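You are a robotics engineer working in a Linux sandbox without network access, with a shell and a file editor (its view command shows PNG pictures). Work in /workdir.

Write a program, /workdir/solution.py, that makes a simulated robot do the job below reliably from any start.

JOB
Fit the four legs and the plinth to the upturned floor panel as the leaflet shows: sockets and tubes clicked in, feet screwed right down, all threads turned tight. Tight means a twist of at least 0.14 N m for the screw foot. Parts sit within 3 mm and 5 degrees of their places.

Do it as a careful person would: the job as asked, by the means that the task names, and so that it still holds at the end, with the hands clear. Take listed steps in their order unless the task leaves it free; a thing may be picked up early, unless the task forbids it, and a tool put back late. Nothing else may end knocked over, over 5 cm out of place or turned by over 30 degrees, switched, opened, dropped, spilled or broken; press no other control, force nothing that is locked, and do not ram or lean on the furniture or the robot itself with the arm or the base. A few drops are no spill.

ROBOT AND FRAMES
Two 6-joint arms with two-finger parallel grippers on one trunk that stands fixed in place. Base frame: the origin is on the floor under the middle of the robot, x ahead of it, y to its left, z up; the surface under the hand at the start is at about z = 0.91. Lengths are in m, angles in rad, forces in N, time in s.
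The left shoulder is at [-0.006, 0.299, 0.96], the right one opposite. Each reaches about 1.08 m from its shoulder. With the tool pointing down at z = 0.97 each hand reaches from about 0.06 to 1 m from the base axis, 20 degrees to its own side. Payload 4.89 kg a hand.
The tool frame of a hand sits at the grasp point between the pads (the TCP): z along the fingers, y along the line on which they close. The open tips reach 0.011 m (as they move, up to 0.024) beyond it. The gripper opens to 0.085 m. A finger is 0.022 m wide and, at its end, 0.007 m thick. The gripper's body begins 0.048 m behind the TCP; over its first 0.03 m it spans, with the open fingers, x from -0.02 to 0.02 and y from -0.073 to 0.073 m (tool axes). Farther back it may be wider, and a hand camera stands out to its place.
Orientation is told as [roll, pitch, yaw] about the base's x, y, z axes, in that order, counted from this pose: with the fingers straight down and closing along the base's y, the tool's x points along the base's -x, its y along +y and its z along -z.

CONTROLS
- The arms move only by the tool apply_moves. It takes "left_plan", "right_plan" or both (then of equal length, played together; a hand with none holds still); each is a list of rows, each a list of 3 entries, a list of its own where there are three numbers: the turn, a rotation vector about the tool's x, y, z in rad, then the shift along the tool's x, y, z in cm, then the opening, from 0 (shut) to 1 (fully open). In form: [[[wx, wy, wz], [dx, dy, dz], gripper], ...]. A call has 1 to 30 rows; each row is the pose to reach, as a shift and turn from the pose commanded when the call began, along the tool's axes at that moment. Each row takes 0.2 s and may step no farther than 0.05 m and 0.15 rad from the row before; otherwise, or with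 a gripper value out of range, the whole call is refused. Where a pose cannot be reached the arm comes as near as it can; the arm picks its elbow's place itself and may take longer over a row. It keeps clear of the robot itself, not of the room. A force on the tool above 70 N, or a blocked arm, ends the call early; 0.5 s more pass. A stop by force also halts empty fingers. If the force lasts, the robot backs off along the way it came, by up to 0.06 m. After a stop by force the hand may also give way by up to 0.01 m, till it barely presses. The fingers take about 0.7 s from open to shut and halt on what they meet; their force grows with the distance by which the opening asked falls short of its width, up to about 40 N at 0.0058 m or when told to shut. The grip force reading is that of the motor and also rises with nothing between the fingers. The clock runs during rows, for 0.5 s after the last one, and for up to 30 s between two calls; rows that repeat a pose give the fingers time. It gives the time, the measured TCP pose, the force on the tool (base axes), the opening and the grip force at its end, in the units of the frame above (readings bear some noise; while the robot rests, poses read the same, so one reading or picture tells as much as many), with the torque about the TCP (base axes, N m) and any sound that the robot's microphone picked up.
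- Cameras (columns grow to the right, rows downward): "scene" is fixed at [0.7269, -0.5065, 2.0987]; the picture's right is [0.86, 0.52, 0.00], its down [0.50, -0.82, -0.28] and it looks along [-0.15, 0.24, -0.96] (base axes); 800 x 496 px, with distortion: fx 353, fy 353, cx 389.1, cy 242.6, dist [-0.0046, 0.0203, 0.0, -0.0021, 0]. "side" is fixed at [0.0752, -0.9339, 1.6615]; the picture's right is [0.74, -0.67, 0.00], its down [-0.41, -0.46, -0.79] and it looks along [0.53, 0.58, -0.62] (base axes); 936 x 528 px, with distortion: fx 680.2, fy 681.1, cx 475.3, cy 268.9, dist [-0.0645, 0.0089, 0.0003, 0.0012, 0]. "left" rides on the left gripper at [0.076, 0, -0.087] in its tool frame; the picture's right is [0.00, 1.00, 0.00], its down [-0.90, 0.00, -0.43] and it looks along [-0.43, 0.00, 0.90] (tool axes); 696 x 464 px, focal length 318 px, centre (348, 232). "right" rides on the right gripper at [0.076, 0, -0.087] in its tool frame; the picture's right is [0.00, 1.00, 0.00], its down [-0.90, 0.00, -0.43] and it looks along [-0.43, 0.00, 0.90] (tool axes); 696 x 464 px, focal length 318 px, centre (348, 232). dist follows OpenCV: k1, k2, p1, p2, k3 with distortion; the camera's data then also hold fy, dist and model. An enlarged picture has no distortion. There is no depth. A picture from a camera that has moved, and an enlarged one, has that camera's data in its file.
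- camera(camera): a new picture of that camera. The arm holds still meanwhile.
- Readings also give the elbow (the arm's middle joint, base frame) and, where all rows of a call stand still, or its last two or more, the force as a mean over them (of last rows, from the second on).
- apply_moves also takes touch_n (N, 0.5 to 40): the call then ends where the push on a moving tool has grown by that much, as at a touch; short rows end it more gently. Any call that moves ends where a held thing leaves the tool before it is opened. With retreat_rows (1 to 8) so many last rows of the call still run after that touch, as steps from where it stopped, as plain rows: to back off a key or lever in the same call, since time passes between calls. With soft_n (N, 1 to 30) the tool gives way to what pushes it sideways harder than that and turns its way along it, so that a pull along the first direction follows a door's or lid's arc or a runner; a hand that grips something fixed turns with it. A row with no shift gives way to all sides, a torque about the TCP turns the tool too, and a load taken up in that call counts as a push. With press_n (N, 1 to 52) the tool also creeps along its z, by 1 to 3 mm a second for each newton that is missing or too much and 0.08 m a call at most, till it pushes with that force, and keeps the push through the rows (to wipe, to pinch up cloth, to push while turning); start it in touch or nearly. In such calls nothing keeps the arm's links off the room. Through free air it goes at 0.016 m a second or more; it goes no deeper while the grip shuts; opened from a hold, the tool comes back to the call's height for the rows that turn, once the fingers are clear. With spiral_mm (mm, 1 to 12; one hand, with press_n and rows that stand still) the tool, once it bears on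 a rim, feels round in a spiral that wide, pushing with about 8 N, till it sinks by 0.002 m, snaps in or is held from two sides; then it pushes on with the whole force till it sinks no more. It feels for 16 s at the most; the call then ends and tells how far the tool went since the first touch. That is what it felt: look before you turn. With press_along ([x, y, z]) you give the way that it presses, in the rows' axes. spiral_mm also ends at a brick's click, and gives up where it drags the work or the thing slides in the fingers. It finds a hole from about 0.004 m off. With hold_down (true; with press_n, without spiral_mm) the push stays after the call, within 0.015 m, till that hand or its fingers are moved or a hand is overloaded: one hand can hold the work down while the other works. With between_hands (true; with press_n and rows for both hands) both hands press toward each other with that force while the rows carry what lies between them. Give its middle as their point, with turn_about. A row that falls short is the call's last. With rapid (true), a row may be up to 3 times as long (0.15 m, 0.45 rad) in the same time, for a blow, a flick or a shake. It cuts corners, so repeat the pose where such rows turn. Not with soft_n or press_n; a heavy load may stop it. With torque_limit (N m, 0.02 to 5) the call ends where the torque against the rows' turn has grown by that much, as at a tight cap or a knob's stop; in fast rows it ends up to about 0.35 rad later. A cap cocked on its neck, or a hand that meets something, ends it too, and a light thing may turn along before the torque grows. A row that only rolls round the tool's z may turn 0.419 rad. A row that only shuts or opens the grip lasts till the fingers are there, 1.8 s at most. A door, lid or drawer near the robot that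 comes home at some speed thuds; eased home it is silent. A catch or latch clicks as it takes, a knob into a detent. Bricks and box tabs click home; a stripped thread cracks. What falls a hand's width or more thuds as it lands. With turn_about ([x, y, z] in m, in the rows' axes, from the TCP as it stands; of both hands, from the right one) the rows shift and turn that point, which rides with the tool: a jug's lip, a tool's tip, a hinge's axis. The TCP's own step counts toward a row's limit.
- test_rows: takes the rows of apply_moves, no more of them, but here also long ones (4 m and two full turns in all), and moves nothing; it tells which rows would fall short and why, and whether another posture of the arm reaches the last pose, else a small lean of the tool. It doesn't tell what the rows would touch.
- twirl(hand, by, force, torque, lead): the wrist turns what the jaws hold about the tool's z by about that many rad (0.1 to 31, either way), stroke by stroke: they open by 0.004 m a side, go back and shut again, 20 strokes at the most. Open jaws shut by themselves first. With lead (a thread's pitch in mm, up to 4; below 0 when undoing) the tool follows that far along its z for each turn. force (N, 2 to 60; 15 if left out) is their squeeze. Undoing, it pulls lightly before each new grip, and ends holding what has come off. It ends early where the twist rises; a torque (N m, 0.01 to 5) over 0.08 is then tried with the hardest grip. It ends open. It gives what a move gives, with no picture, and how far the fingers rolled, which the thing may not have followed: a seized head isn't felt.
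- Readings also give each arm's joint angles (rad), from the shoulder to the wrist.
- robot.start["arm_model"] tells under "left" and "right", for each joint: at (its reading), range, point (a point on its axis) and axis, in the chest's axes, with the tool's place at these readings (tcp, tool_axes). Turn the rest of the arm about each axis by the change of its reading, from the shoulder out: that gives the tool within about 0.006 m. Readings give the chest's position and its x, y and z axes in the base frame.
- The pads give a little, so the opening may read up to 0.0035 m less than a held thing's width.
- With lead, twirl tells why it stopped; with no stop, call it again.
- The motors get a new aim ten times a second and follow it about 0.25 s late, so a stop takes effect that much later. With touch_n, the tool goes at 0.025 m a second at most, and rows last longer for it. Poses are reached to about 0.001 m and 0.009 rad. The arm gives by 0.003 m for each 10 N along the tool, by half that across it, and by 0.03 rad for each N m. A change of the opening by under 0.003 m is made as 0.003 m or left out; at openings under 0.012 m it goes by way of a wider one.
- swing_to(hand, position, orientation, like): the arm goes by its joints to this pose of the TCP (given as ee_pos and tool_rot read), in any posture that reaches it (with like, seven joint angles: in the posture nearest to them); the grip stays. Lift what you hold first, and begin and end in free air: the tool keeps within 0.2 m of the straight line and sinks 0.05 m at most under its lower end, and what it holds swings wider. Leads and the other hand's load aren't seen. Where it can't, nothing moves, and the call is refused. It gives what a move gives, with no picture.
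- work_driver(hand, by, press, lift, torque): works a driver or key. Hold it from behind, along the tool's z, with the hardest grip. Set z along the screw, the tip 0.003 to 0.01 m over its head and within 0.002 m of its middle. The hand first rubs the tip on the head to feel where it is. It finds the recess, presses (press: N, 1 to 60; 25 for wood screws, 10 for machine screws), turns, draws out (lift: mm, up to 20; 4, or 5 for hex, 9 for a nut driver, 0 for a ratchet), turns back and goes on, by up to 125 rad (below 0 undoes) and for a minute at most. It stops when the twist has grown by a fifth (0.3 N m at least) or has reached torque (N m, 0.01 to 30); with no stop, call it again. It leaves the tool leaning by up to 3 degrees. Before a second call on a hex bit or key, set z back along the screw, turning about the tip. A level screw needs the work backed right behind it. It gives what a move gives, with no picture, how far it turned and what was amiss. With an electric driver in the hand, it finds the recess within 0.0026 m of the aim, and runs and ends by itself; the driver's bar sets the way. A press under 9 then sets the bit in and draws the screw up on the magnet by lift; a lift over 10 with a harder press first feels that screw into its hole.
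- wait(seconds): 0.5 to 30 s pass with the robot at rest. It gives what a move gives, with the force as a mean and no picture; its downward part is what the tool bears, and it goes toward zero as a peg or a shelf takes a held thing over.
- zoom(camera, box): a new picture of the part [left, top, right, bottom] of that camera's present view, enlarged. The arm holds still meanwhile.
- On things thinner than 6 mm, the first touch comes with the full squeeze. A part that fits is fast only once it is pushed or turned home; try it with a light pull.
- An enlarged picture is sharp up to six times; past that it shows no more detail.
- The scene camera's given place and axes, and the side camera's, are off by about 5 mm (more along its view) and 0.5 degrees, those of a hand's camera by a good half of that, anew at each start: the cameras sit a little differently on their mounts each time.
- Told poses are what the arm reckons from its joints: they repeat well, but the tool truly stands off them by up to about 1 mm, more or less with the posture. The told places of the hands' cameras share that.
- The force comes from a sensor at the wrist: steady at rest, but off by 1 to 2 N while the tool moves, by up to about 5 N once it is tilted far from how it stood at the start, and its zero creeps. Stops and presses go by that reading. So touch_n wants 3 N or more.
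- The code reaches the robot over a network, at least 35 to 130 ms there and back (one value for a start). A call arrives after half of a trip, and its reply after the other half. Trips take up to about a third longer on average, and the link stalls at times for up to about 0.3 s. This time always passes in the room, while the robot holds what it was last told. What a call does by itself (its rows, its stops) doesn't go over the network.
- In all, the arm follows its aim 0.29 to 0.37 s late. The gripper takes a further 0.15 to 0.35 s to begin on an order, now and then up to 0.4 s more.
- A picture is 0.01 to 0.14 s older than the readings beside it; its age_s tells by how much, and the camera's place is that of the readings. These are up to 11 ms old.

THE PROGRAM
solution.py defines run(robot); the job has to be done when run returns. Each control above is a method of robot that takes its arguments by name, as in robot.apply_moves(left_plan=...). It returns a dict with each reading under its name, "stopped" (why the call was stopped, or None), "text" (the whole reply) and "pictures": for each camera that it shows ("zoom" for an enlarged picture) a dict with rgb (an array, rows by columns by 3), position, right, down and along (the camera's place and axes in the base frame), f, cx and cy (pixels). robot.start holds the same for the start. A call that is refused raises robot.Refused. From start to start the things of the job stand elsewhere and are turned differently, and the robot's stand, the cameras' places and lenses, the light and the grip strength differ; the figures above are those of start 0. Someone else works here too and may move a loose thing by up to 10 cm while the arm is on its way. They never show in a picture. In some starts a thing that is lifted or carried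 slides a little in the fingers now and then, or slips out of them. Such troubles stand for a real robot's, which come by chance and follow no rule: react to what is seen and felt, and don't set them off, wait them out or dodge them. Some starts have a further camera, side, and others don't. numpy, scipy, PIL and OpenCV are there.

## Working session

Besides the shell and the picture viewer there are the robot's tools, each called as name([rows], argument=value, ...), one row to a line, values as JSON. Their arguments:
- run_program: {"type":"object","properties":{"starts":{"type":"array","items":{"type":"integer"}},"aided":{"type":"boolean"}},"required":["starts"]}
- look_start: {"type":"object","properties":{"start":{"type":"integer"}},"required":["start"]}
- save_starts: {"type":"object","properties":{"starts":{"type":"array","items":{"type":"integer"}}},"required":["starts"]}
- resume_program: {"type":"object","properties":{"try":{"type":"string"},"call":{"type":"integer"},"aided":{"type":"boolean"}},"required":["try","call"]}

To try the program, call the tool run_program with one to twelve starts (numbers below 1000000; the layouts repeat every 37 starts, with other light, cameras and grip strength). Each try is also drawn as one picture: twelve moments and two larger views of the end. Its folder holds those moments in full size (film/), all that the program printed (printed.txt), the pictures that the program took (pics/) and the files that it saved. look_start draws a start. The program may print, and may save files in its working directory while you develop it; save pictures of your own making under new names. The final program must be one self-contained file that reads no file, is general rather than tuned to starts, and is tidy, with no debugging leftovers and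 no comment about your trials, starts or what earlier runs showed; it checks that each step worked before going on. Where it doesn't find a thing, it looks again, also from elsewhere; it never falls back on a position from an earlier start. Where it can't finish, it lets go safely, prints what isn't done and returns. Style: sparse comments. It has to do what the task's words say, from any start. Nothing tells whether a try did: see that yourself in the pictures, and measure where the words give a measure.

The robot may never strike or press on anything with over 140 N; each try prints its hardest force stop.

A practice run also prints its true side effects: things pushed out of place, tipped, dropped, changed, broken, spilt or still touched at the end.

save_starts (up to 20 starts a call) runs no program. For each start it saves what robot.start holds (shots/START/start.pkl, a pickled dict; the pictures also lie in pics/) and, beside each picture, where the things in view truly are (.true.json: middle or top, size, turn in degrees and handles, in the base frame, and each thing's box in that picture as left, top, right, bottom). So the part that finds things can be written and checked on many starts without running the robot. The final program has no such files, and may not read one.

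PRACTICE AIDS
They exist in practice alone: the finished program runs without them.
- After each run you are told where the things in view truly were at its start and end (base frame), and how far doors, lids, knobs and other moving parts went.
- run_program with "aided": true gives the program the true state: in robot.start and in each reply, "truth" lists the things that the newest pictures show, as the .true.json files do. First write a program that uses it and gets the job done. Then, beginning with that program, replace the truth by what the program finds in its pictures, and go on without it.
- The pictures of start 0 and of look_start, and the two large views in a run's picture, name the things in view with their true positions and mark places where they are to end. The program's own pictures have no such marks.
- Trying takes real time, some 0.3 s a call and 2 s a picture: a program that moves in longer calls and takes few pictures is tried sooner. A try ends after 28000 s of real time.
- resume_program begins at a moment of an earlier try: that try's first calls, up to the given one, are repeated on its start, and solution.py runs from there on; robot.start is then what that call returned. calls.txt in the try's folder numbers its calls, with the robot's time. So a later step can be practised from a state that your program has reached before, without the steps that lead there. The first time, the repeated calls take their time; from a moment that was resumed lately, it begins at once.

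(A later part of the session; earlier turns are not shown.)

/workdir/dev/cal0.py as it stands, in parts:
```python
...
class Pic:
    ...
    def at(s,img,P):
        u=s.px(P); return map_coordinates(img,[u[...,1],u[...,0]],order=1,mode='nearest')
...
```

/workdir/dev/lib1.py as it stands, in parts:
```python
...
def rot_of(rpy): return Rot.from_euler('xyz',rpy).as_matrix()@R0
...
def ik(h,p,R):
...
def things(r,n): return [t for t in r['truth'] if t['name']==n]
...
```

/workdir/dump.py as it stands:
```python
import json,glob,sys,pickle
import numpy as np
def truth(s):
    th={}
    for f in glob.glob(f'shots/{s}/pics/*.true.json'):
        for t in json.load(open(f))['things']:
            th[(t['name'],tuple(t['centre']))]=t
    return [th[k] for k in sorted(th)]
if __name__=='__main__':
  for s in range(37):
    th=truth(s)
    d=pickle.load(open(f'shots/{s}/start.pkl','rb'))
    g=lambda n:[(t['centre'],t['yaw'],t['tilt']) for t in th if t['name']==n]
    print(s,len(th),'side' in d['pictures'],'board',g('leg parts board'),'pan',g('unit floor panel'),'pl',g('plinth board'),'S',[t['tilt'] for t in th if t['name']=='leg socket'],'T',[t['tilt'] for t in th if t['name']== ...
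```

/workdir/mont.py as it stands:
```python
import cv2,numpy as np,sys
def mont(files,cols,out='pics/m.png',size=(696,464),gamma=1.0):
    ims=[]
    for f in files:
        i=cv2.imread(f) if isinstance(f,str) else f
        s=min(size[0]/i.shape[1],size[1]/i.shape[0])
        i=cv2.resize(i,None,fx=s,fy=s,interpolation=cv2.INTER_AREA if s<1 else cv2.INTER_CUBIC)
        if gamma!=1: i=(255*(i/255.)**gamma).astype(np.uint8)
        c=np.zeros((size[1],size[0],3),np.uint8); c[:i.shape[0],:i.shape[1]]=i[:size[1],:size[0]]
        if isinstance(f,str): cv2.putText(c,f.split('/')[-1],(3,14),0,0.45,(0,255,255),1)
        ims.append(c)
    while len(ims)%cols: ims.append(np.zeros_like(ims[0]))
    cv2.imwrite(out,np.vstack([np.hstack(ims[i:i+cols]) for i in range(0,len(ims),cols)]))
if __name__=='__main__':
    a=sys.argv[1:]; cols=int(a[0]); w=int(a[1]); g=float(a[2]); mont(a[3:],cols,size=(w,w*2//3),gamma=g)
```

View /workdir/pics/m.png

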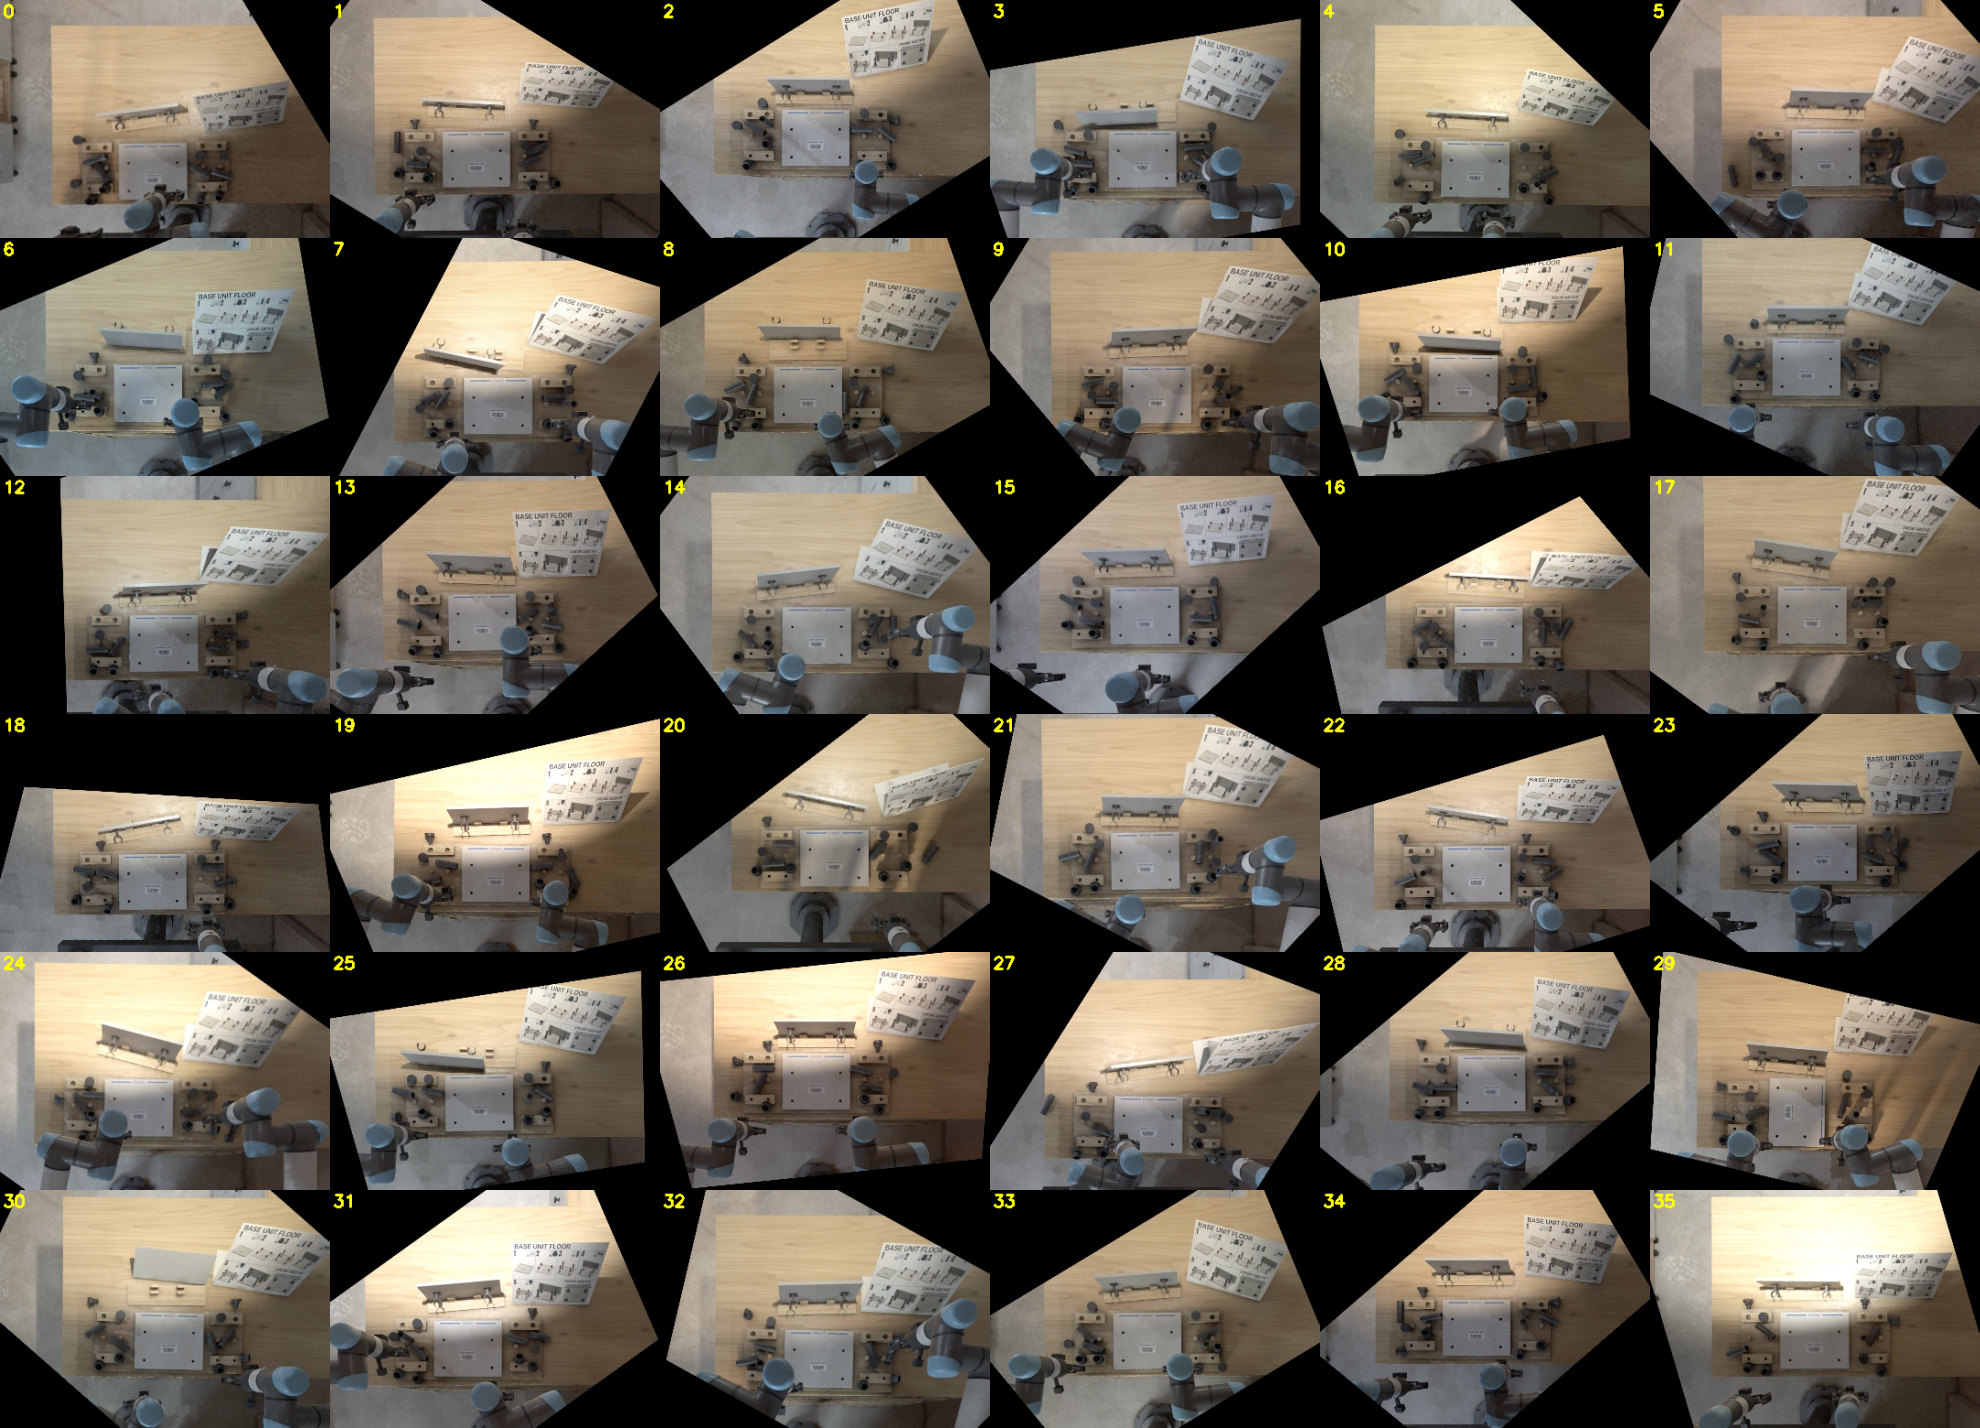

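```bash
cd /workdir; cat > t_tmp.py <<'EOF'
from dump import *
import collections
C=collections.defaultdict(list)
for s in range(37):
    th=truth(s); pa=[t for t in th if t['name']=='unit floor panel'][0]
    n=collections.Counter(t['name'] for t in th)
    if any(n[k]!=4 for k in ('leg socket','leg tube','screw foot')): print(s,n)
    for t in th:
        if t['name'] in ('leg socket','leg tube','screw foot'):
            C[t['name'],int(round(t['tilt']/3)*3),round(t['centre'][2],3)].append(s)
            d=np.array(t['centre'])-pa['centre']
            if abs(d[1])>0.45 or abs(d[0])>0.22 or abs(d[1])<0.22: print(s,t['name'],d.round(3),t['tilt'])
for k in sorted(C): print(k,len(C[k]),C[k][:5])
EOF
python3 t_tmp.py
```

```text
5 leg tube [-0.101  0.5   -0.002] 90
8 leg tube [-0.043 -0.202  0.007] 90
11 screw foot [0.235 0.28  0.007] 180
20 leg tube [ 0.017 -0.515 -0.002] 90
23 screw foot [0.121 0.477 0.007] 180
24 leg tube [-0.08  -0.53  -0.002] 90
27 leg tube [ 0.103  0.542 -0.002] 90
32 screw foot [0.24  0.379 0.007] 180
('leg socket', 0, 0.931) 8 [2, 9, 9, 13, 15]
('leg socket', 0, 0.932) 10 [1, 6, 8, 10, 11]
('leg socket', 0, 0.94) 30 [0, 3, 4, 5, 8]
('leg socket', 0, 0.947) 25 [0, 1, 3, 4, 5]
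('leg socket', 9, 0.932) 1 [19]
('leg socket', 24, 0.941) 7 [11, 16, 18, 24, 25]
('leg socket', 27, 0.932) 7 [1, 6, 10, 20, 26]
('leg socket', 27, 0.941) 34 [0, 1, 2, 2, 2]
('leg socket', 30, 0.941) 1 [13]
('leg socket', 33, 0.94) 3 [3, 22, 36]
('leg socket', 36, 0.94) 1 [8]
('leg socket', 45, 0.938) 6 [8, 12, 13, 17, 32]
('leg socket', 48, 0.938) 14 [0, 3, 4, 4, 7]
('leg socket', 105, 0.936) 1 [25]
('leg tube', 0, 0.976) 17 [2, 4, 6, 7, 9]
('leg tube', 81, 0.933) 2 [29, 35]
('leg tube', 81, 0.934) 3 [9, 21, 25]
('leg tube', 84, 0.931) 1 [19]
('leg tube', 84, 0.932) 2 [16, 23]
('leg tube', 90, 0.926) 7 [1, 5, 14, 20, 24]
('leg tube', 90, 0.935) 114 [0, 0, 0, 0, 1]
('leg tube', 96, 0.933) 1 [22]
('leg tube', 99, 0.934) 1 [6]
('screw foot', 0, 0.935) 17 [0, 2, 2, 3, 4]
('screw foot', 0, 0.944) 52 [0, 0, 0, 1, 1]
('screw foot', 0, 0.945) 22 [2, 3, 4, 4, 5]
('screw foot', 3, 0.936) 1 [27]
('screw foot', 3, 0.945) 12 [3, 6, 7, 8, 14]
('screw foot', 69, 0.929) 6 [12, 19, 23, 30, 30]
('screw foot', 72, 0.929) 26 [2, 6, 7, 8, 8]
('screw foot', 72, 0.938) 1 [13]
('screw foot', 81, 0.932) 1 [17]
('screw foot', 84, 0.932) 1 [26]
('screw foot', 84, 0.933) 6 [1, 1, 22, 22, 26]
('screw foot', 180, 0.935) 3 [11, 23, 32]
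```

```bash
cd /workdir; python3 mont.py 2 900 0.7 shots/5/pics/000_scene.png shots/5/pics/000_side.png shots/27/pics/000_scene.png shots/27/pics/000_side.png
```

```text
(no output)
```

View /workdir/pics/m.png

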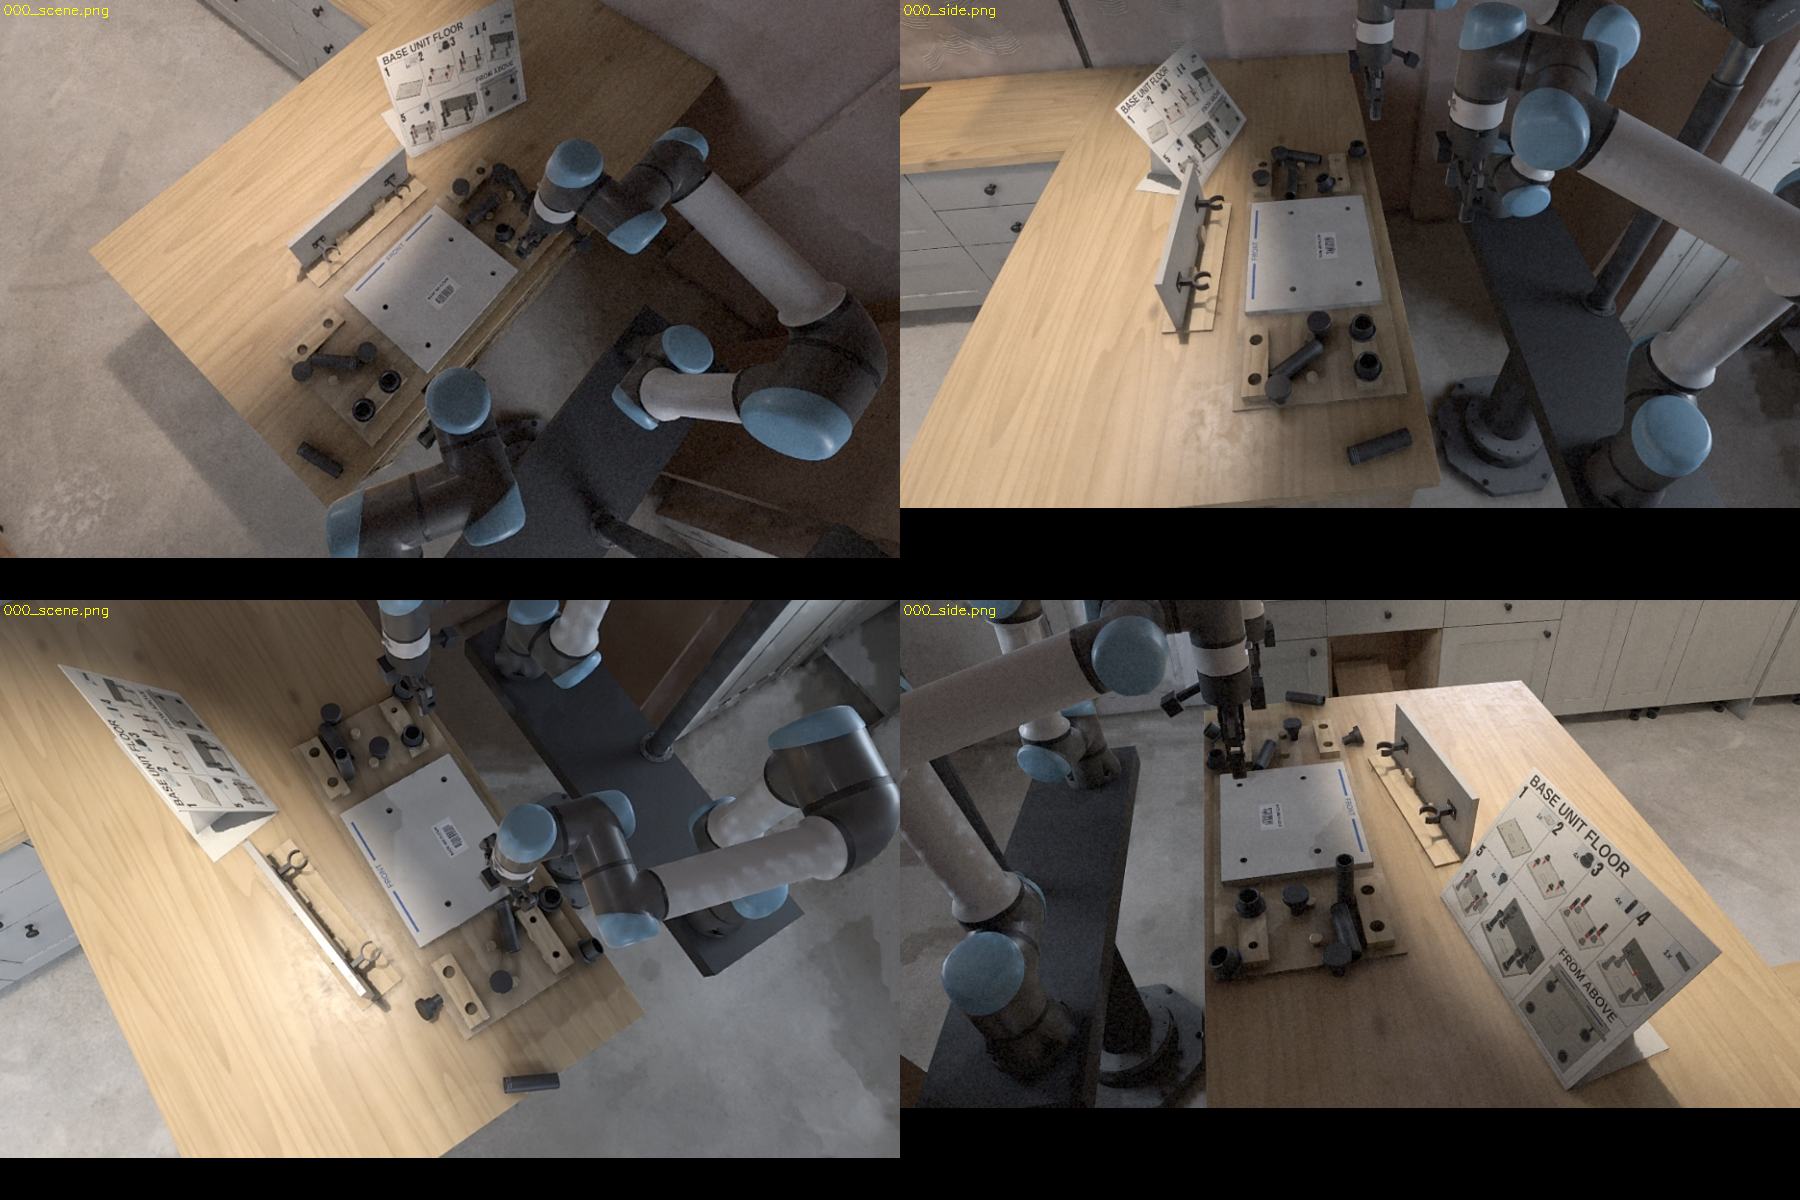

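```bash
cd /workdir; cat > t_tmp.py <<'EOF'
import pickle,numpy as np,cv2,sys
from mont import mont
ims=[]
for s,i in ((0,0),(3,1),(6,6),(8,5),(17,0),(25,7)):
    S=pickle.load(open(f'runs/005_start{s}/survey.pkl','rb')); rgb=S[i]['pic']['rgb']
    a=np.log(cv2.GaussianBlur(rgb.astype(np.float32),(0,0),1.0)+6); ch=a[...,0]-a[...,2]
    ims+=[(255*(rgb[...,::-1]/255.)**0.7).astype(np.uint8),cv2.applyColorMap(np.clip((ch+0.3)*230,0,255).astype(np.uint8),cv2.COLORMAP_TURBO)]
mont(ims,4,size=(500,333))
EOF
python3 t_tmp.py
```

```text
(no output)
```

View /workdir/pics/m.png

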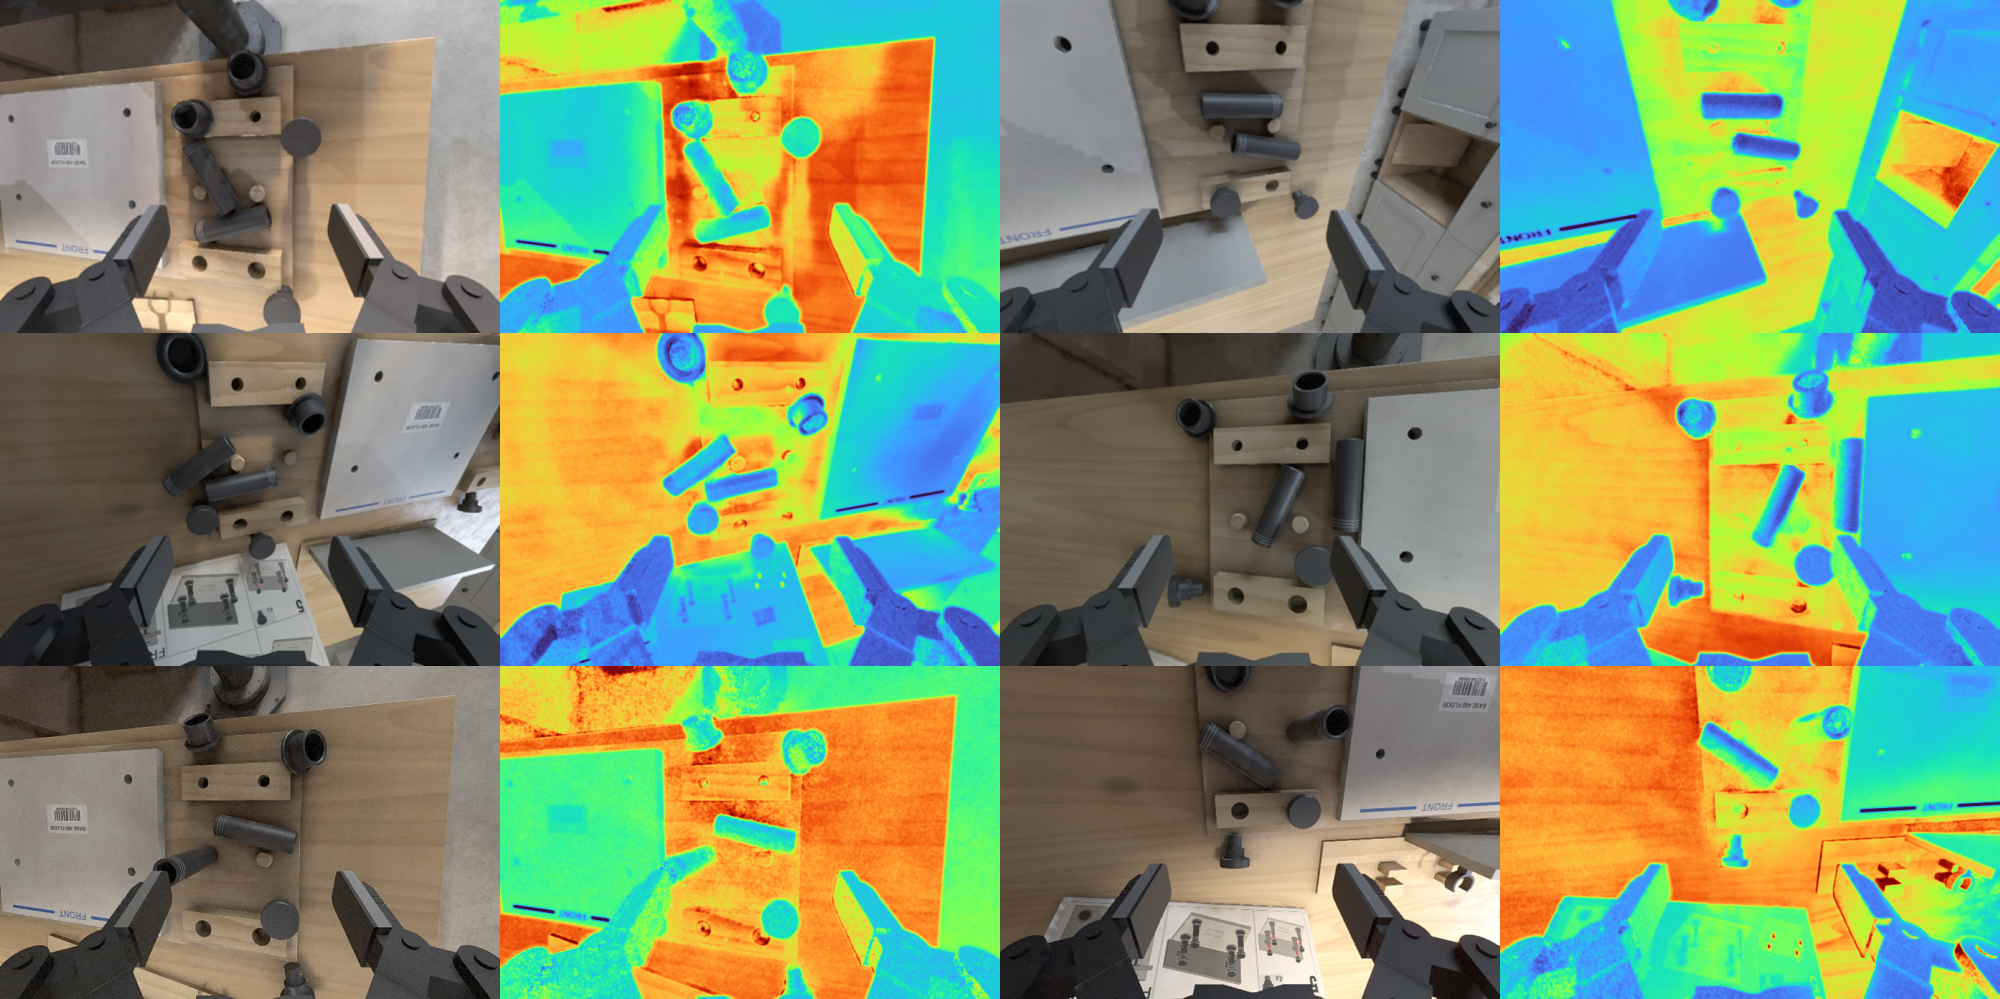

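```bash
cd /workdir; cat > t_tmp.py <<'EOF'
exec(open('/workdir/dev/lib1.py').read()); exec(open('/workdir/dev/cal0.py').read())
np.set_printoptions(precision=2,suppress=True,linewidth=170)
ks=set(); err=[]; zs=[]
for s in range(37):
    d=pickle.load(open(f'shots/{s}/start.pkl','rb'))
    for c,p in d['pictures'].items(): ks.add((c,p['rgb'].shape,p.get('model'),round(p['f']) if c in('left','right') else 0))
    for h in('left','right'):
        q=np.delete(d[h+'_joint angles'],2); e=ik(h,np.array(d[h+'_ee_pos']),rot_of(d[h+'_tool_rot']))[0]-q; err.append(abs(e).max()); zs.append(d[h+'_ee_pos']+[d[h+'_finger_gap'],d[h+'_grasp_force']])
print(ks); print(max(err)); zs=np.array(zs); print(zs.min(0),zs.max(0))
for s in (2,6,9):
    S=pickle.load(open(f'runs/006_start{s}/cal.pkl','rb')); pc=np.array(things(S[0],'unit floor panel')[0]['centre']); pc[2]=.937
    o=[]
    for v in S[:8]:
        p=Pic(v['pic']); P=pc+np.random.RandomState(0).uniform(-1,1,(200,3))*[.02,.02,0]+[-.07,.06,0]
        a=[np.median(p.at(p.rgb[...,k].astype(float),P)) for k in range(3)]; o.append([a[1],np.log((a[0]+6)/(a[2]+6))])
    print(s,np.array(o).T)
# board top view
from dump import truth
ims=[]
for s in (6,25):
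    S=pickle.load(open(f'runs/005_start{s}/survey.pkl','rb')); b=[t for t in truth(s) if t['name']=='leg parts board'][0]; print(b)
    for i in (0,5):
        p=Pic(S[i]['pic']); sg=1 if i==0 else -1
        X,Y=np.meshgrid(np.arange(0.2,-0.2,-0.001),sg*np.arange(0.15,0.45,0.001),indexing='ij'); G=np.stack([X+b['centre'][0],Y+b['centre'][1],0*X+0.936],-1)
        im=np.stack([p.at(p.rgb[...,k].astype(float),G) for k in (2,1,0)],-1); im=cv2.resize((255*(im/255)**0.6).astype(np.uint8),None,fx=1.6,fy=1.6)
        for k in range(0,400,50): cv2.line(im,(0,int(k*1.6)),(480,int(k*1.6)),(0,255,255),1); cv2.line(im,(int(k*1.6),0),(int(k*1.6),640),(0,255,255),1)
        ims.append(im)
cv2.imwrite('pics/m.png',np.hstack(ims))
EOF
python3 t_tmp.py; cat dev/e7.py | head -60
```

```text
{('side', (528, 936, 3), 'radial', 0), ('left', (464, 696, 3), None, 318), ('right', (464, 696, 3), None, 318), ('scene', (496, 800, 3), 'radial', 0)}
0.0025813724043546316
[ 0.36 -0.35  1.16  0.09  0.  ] [0.59 0.6  1.27 0.09 0.3 ]
2 [[84.29 77.98 78.94 85.62 88.03 91.04 89.34 82.8 ]
 [-0.01 -0.02 -0.02 -0.03 -0.01 -0.02 -0.02 -0.01]]
6 [[ 99.31  92.73  90.72  99.59  93.8  103.84  87.78  93.44]
 [ -0.09  -0.08  -0.09  -0.08  -0.08  -0.04  -0.1   -0.08]]
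9 [[ 90.5  108.63 101.47 102.06 108.27  89.15  95.91 103.88]
 [  0.16   0.16   0.17   0.16   0.17   0.18   0.17   0.17]]
{'name': 'leg parts board', 'centre': [0.639, 0.0, 0.925], 'size': [0.8, 0.335, 0.031], 'yaw': -90.0, 'tilt': 0, 'foot_top_z': [0.91, 0.941], 'box': [0, 121, 476, 335]}
{'name': 'leg parts board', 'centre': [0.677, -0.008, 0.925], 'size': [0.8, 0.335, 0.031], 'yaw': -90.0, 'tilt': 0, 'foot_top_z': [0.91, 0.941], 'box': [0, 169, 479, 396]}
def run(robot):
    b=Bot(robot); h='left'; o='right'; H=np.array([0.534,0.128,0.937])
    def tr():
        r=robot.camera(camera='side')
        print('   truth',[(t['centre'],t['yaw']) for t in r['truth'] if np.linalg.norm(np.array(t['centre'])[:2]-H[:2])<0.02 or 'panel' in t['name']])
    def spin(a,dz,**k):
        p,R=b.cmd[h]; n=int(np.ceil(abs(a)/k.pop('rate',0.4))); t=np.arange(1,n+1)/n
        b.play(h,[p+R[:,2]*dz*x for x in t],[R@rv(EZ*a*x) for x in t],**k)
    b.g[h]=0
    for f in (15,30):
        b.move(h,hold=4,press_n=f); b.show('press',h)
        spin(0.15,0,rate=0.02,press_n=f); b.show('turn',h)
    b.move(h,b.pose(h)[0]+[0,0,0.008]); b.move(h,g=0.75); b.cmd[h]=b.pose(h); b.move(h,[H[0],H[1],1.092],rot_of([0,0,0.9])); tr()
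    d=unit([0.35,1,0]); a=np.radians(60); z=d*np.sin(a)-EZ*np.cos(a); R=frame(z,np.cross(EZ,d)); G=H+[0,0,0.068]
    print(R,ik(o,G,R))
    b.move(o,G-0.12*z+[0,0,0.05],R,g=0.6); b.move(o,G-0.08*z); b.move(o,G,touch_n=8); b.show('at',o); b.move(o,g=0); b.show('hold',o)
    robot.camera(camera=o)
    b.move(h,g=0)
    for i in range(24):
        spin(0.04,0); print(b.last[h+'_tool_rot'][2],b.last[h+'_wrist_torque'][2],b.last[o+'_wrist_torque'][2],extra(b.last))
        if i%8==7: tr()
```

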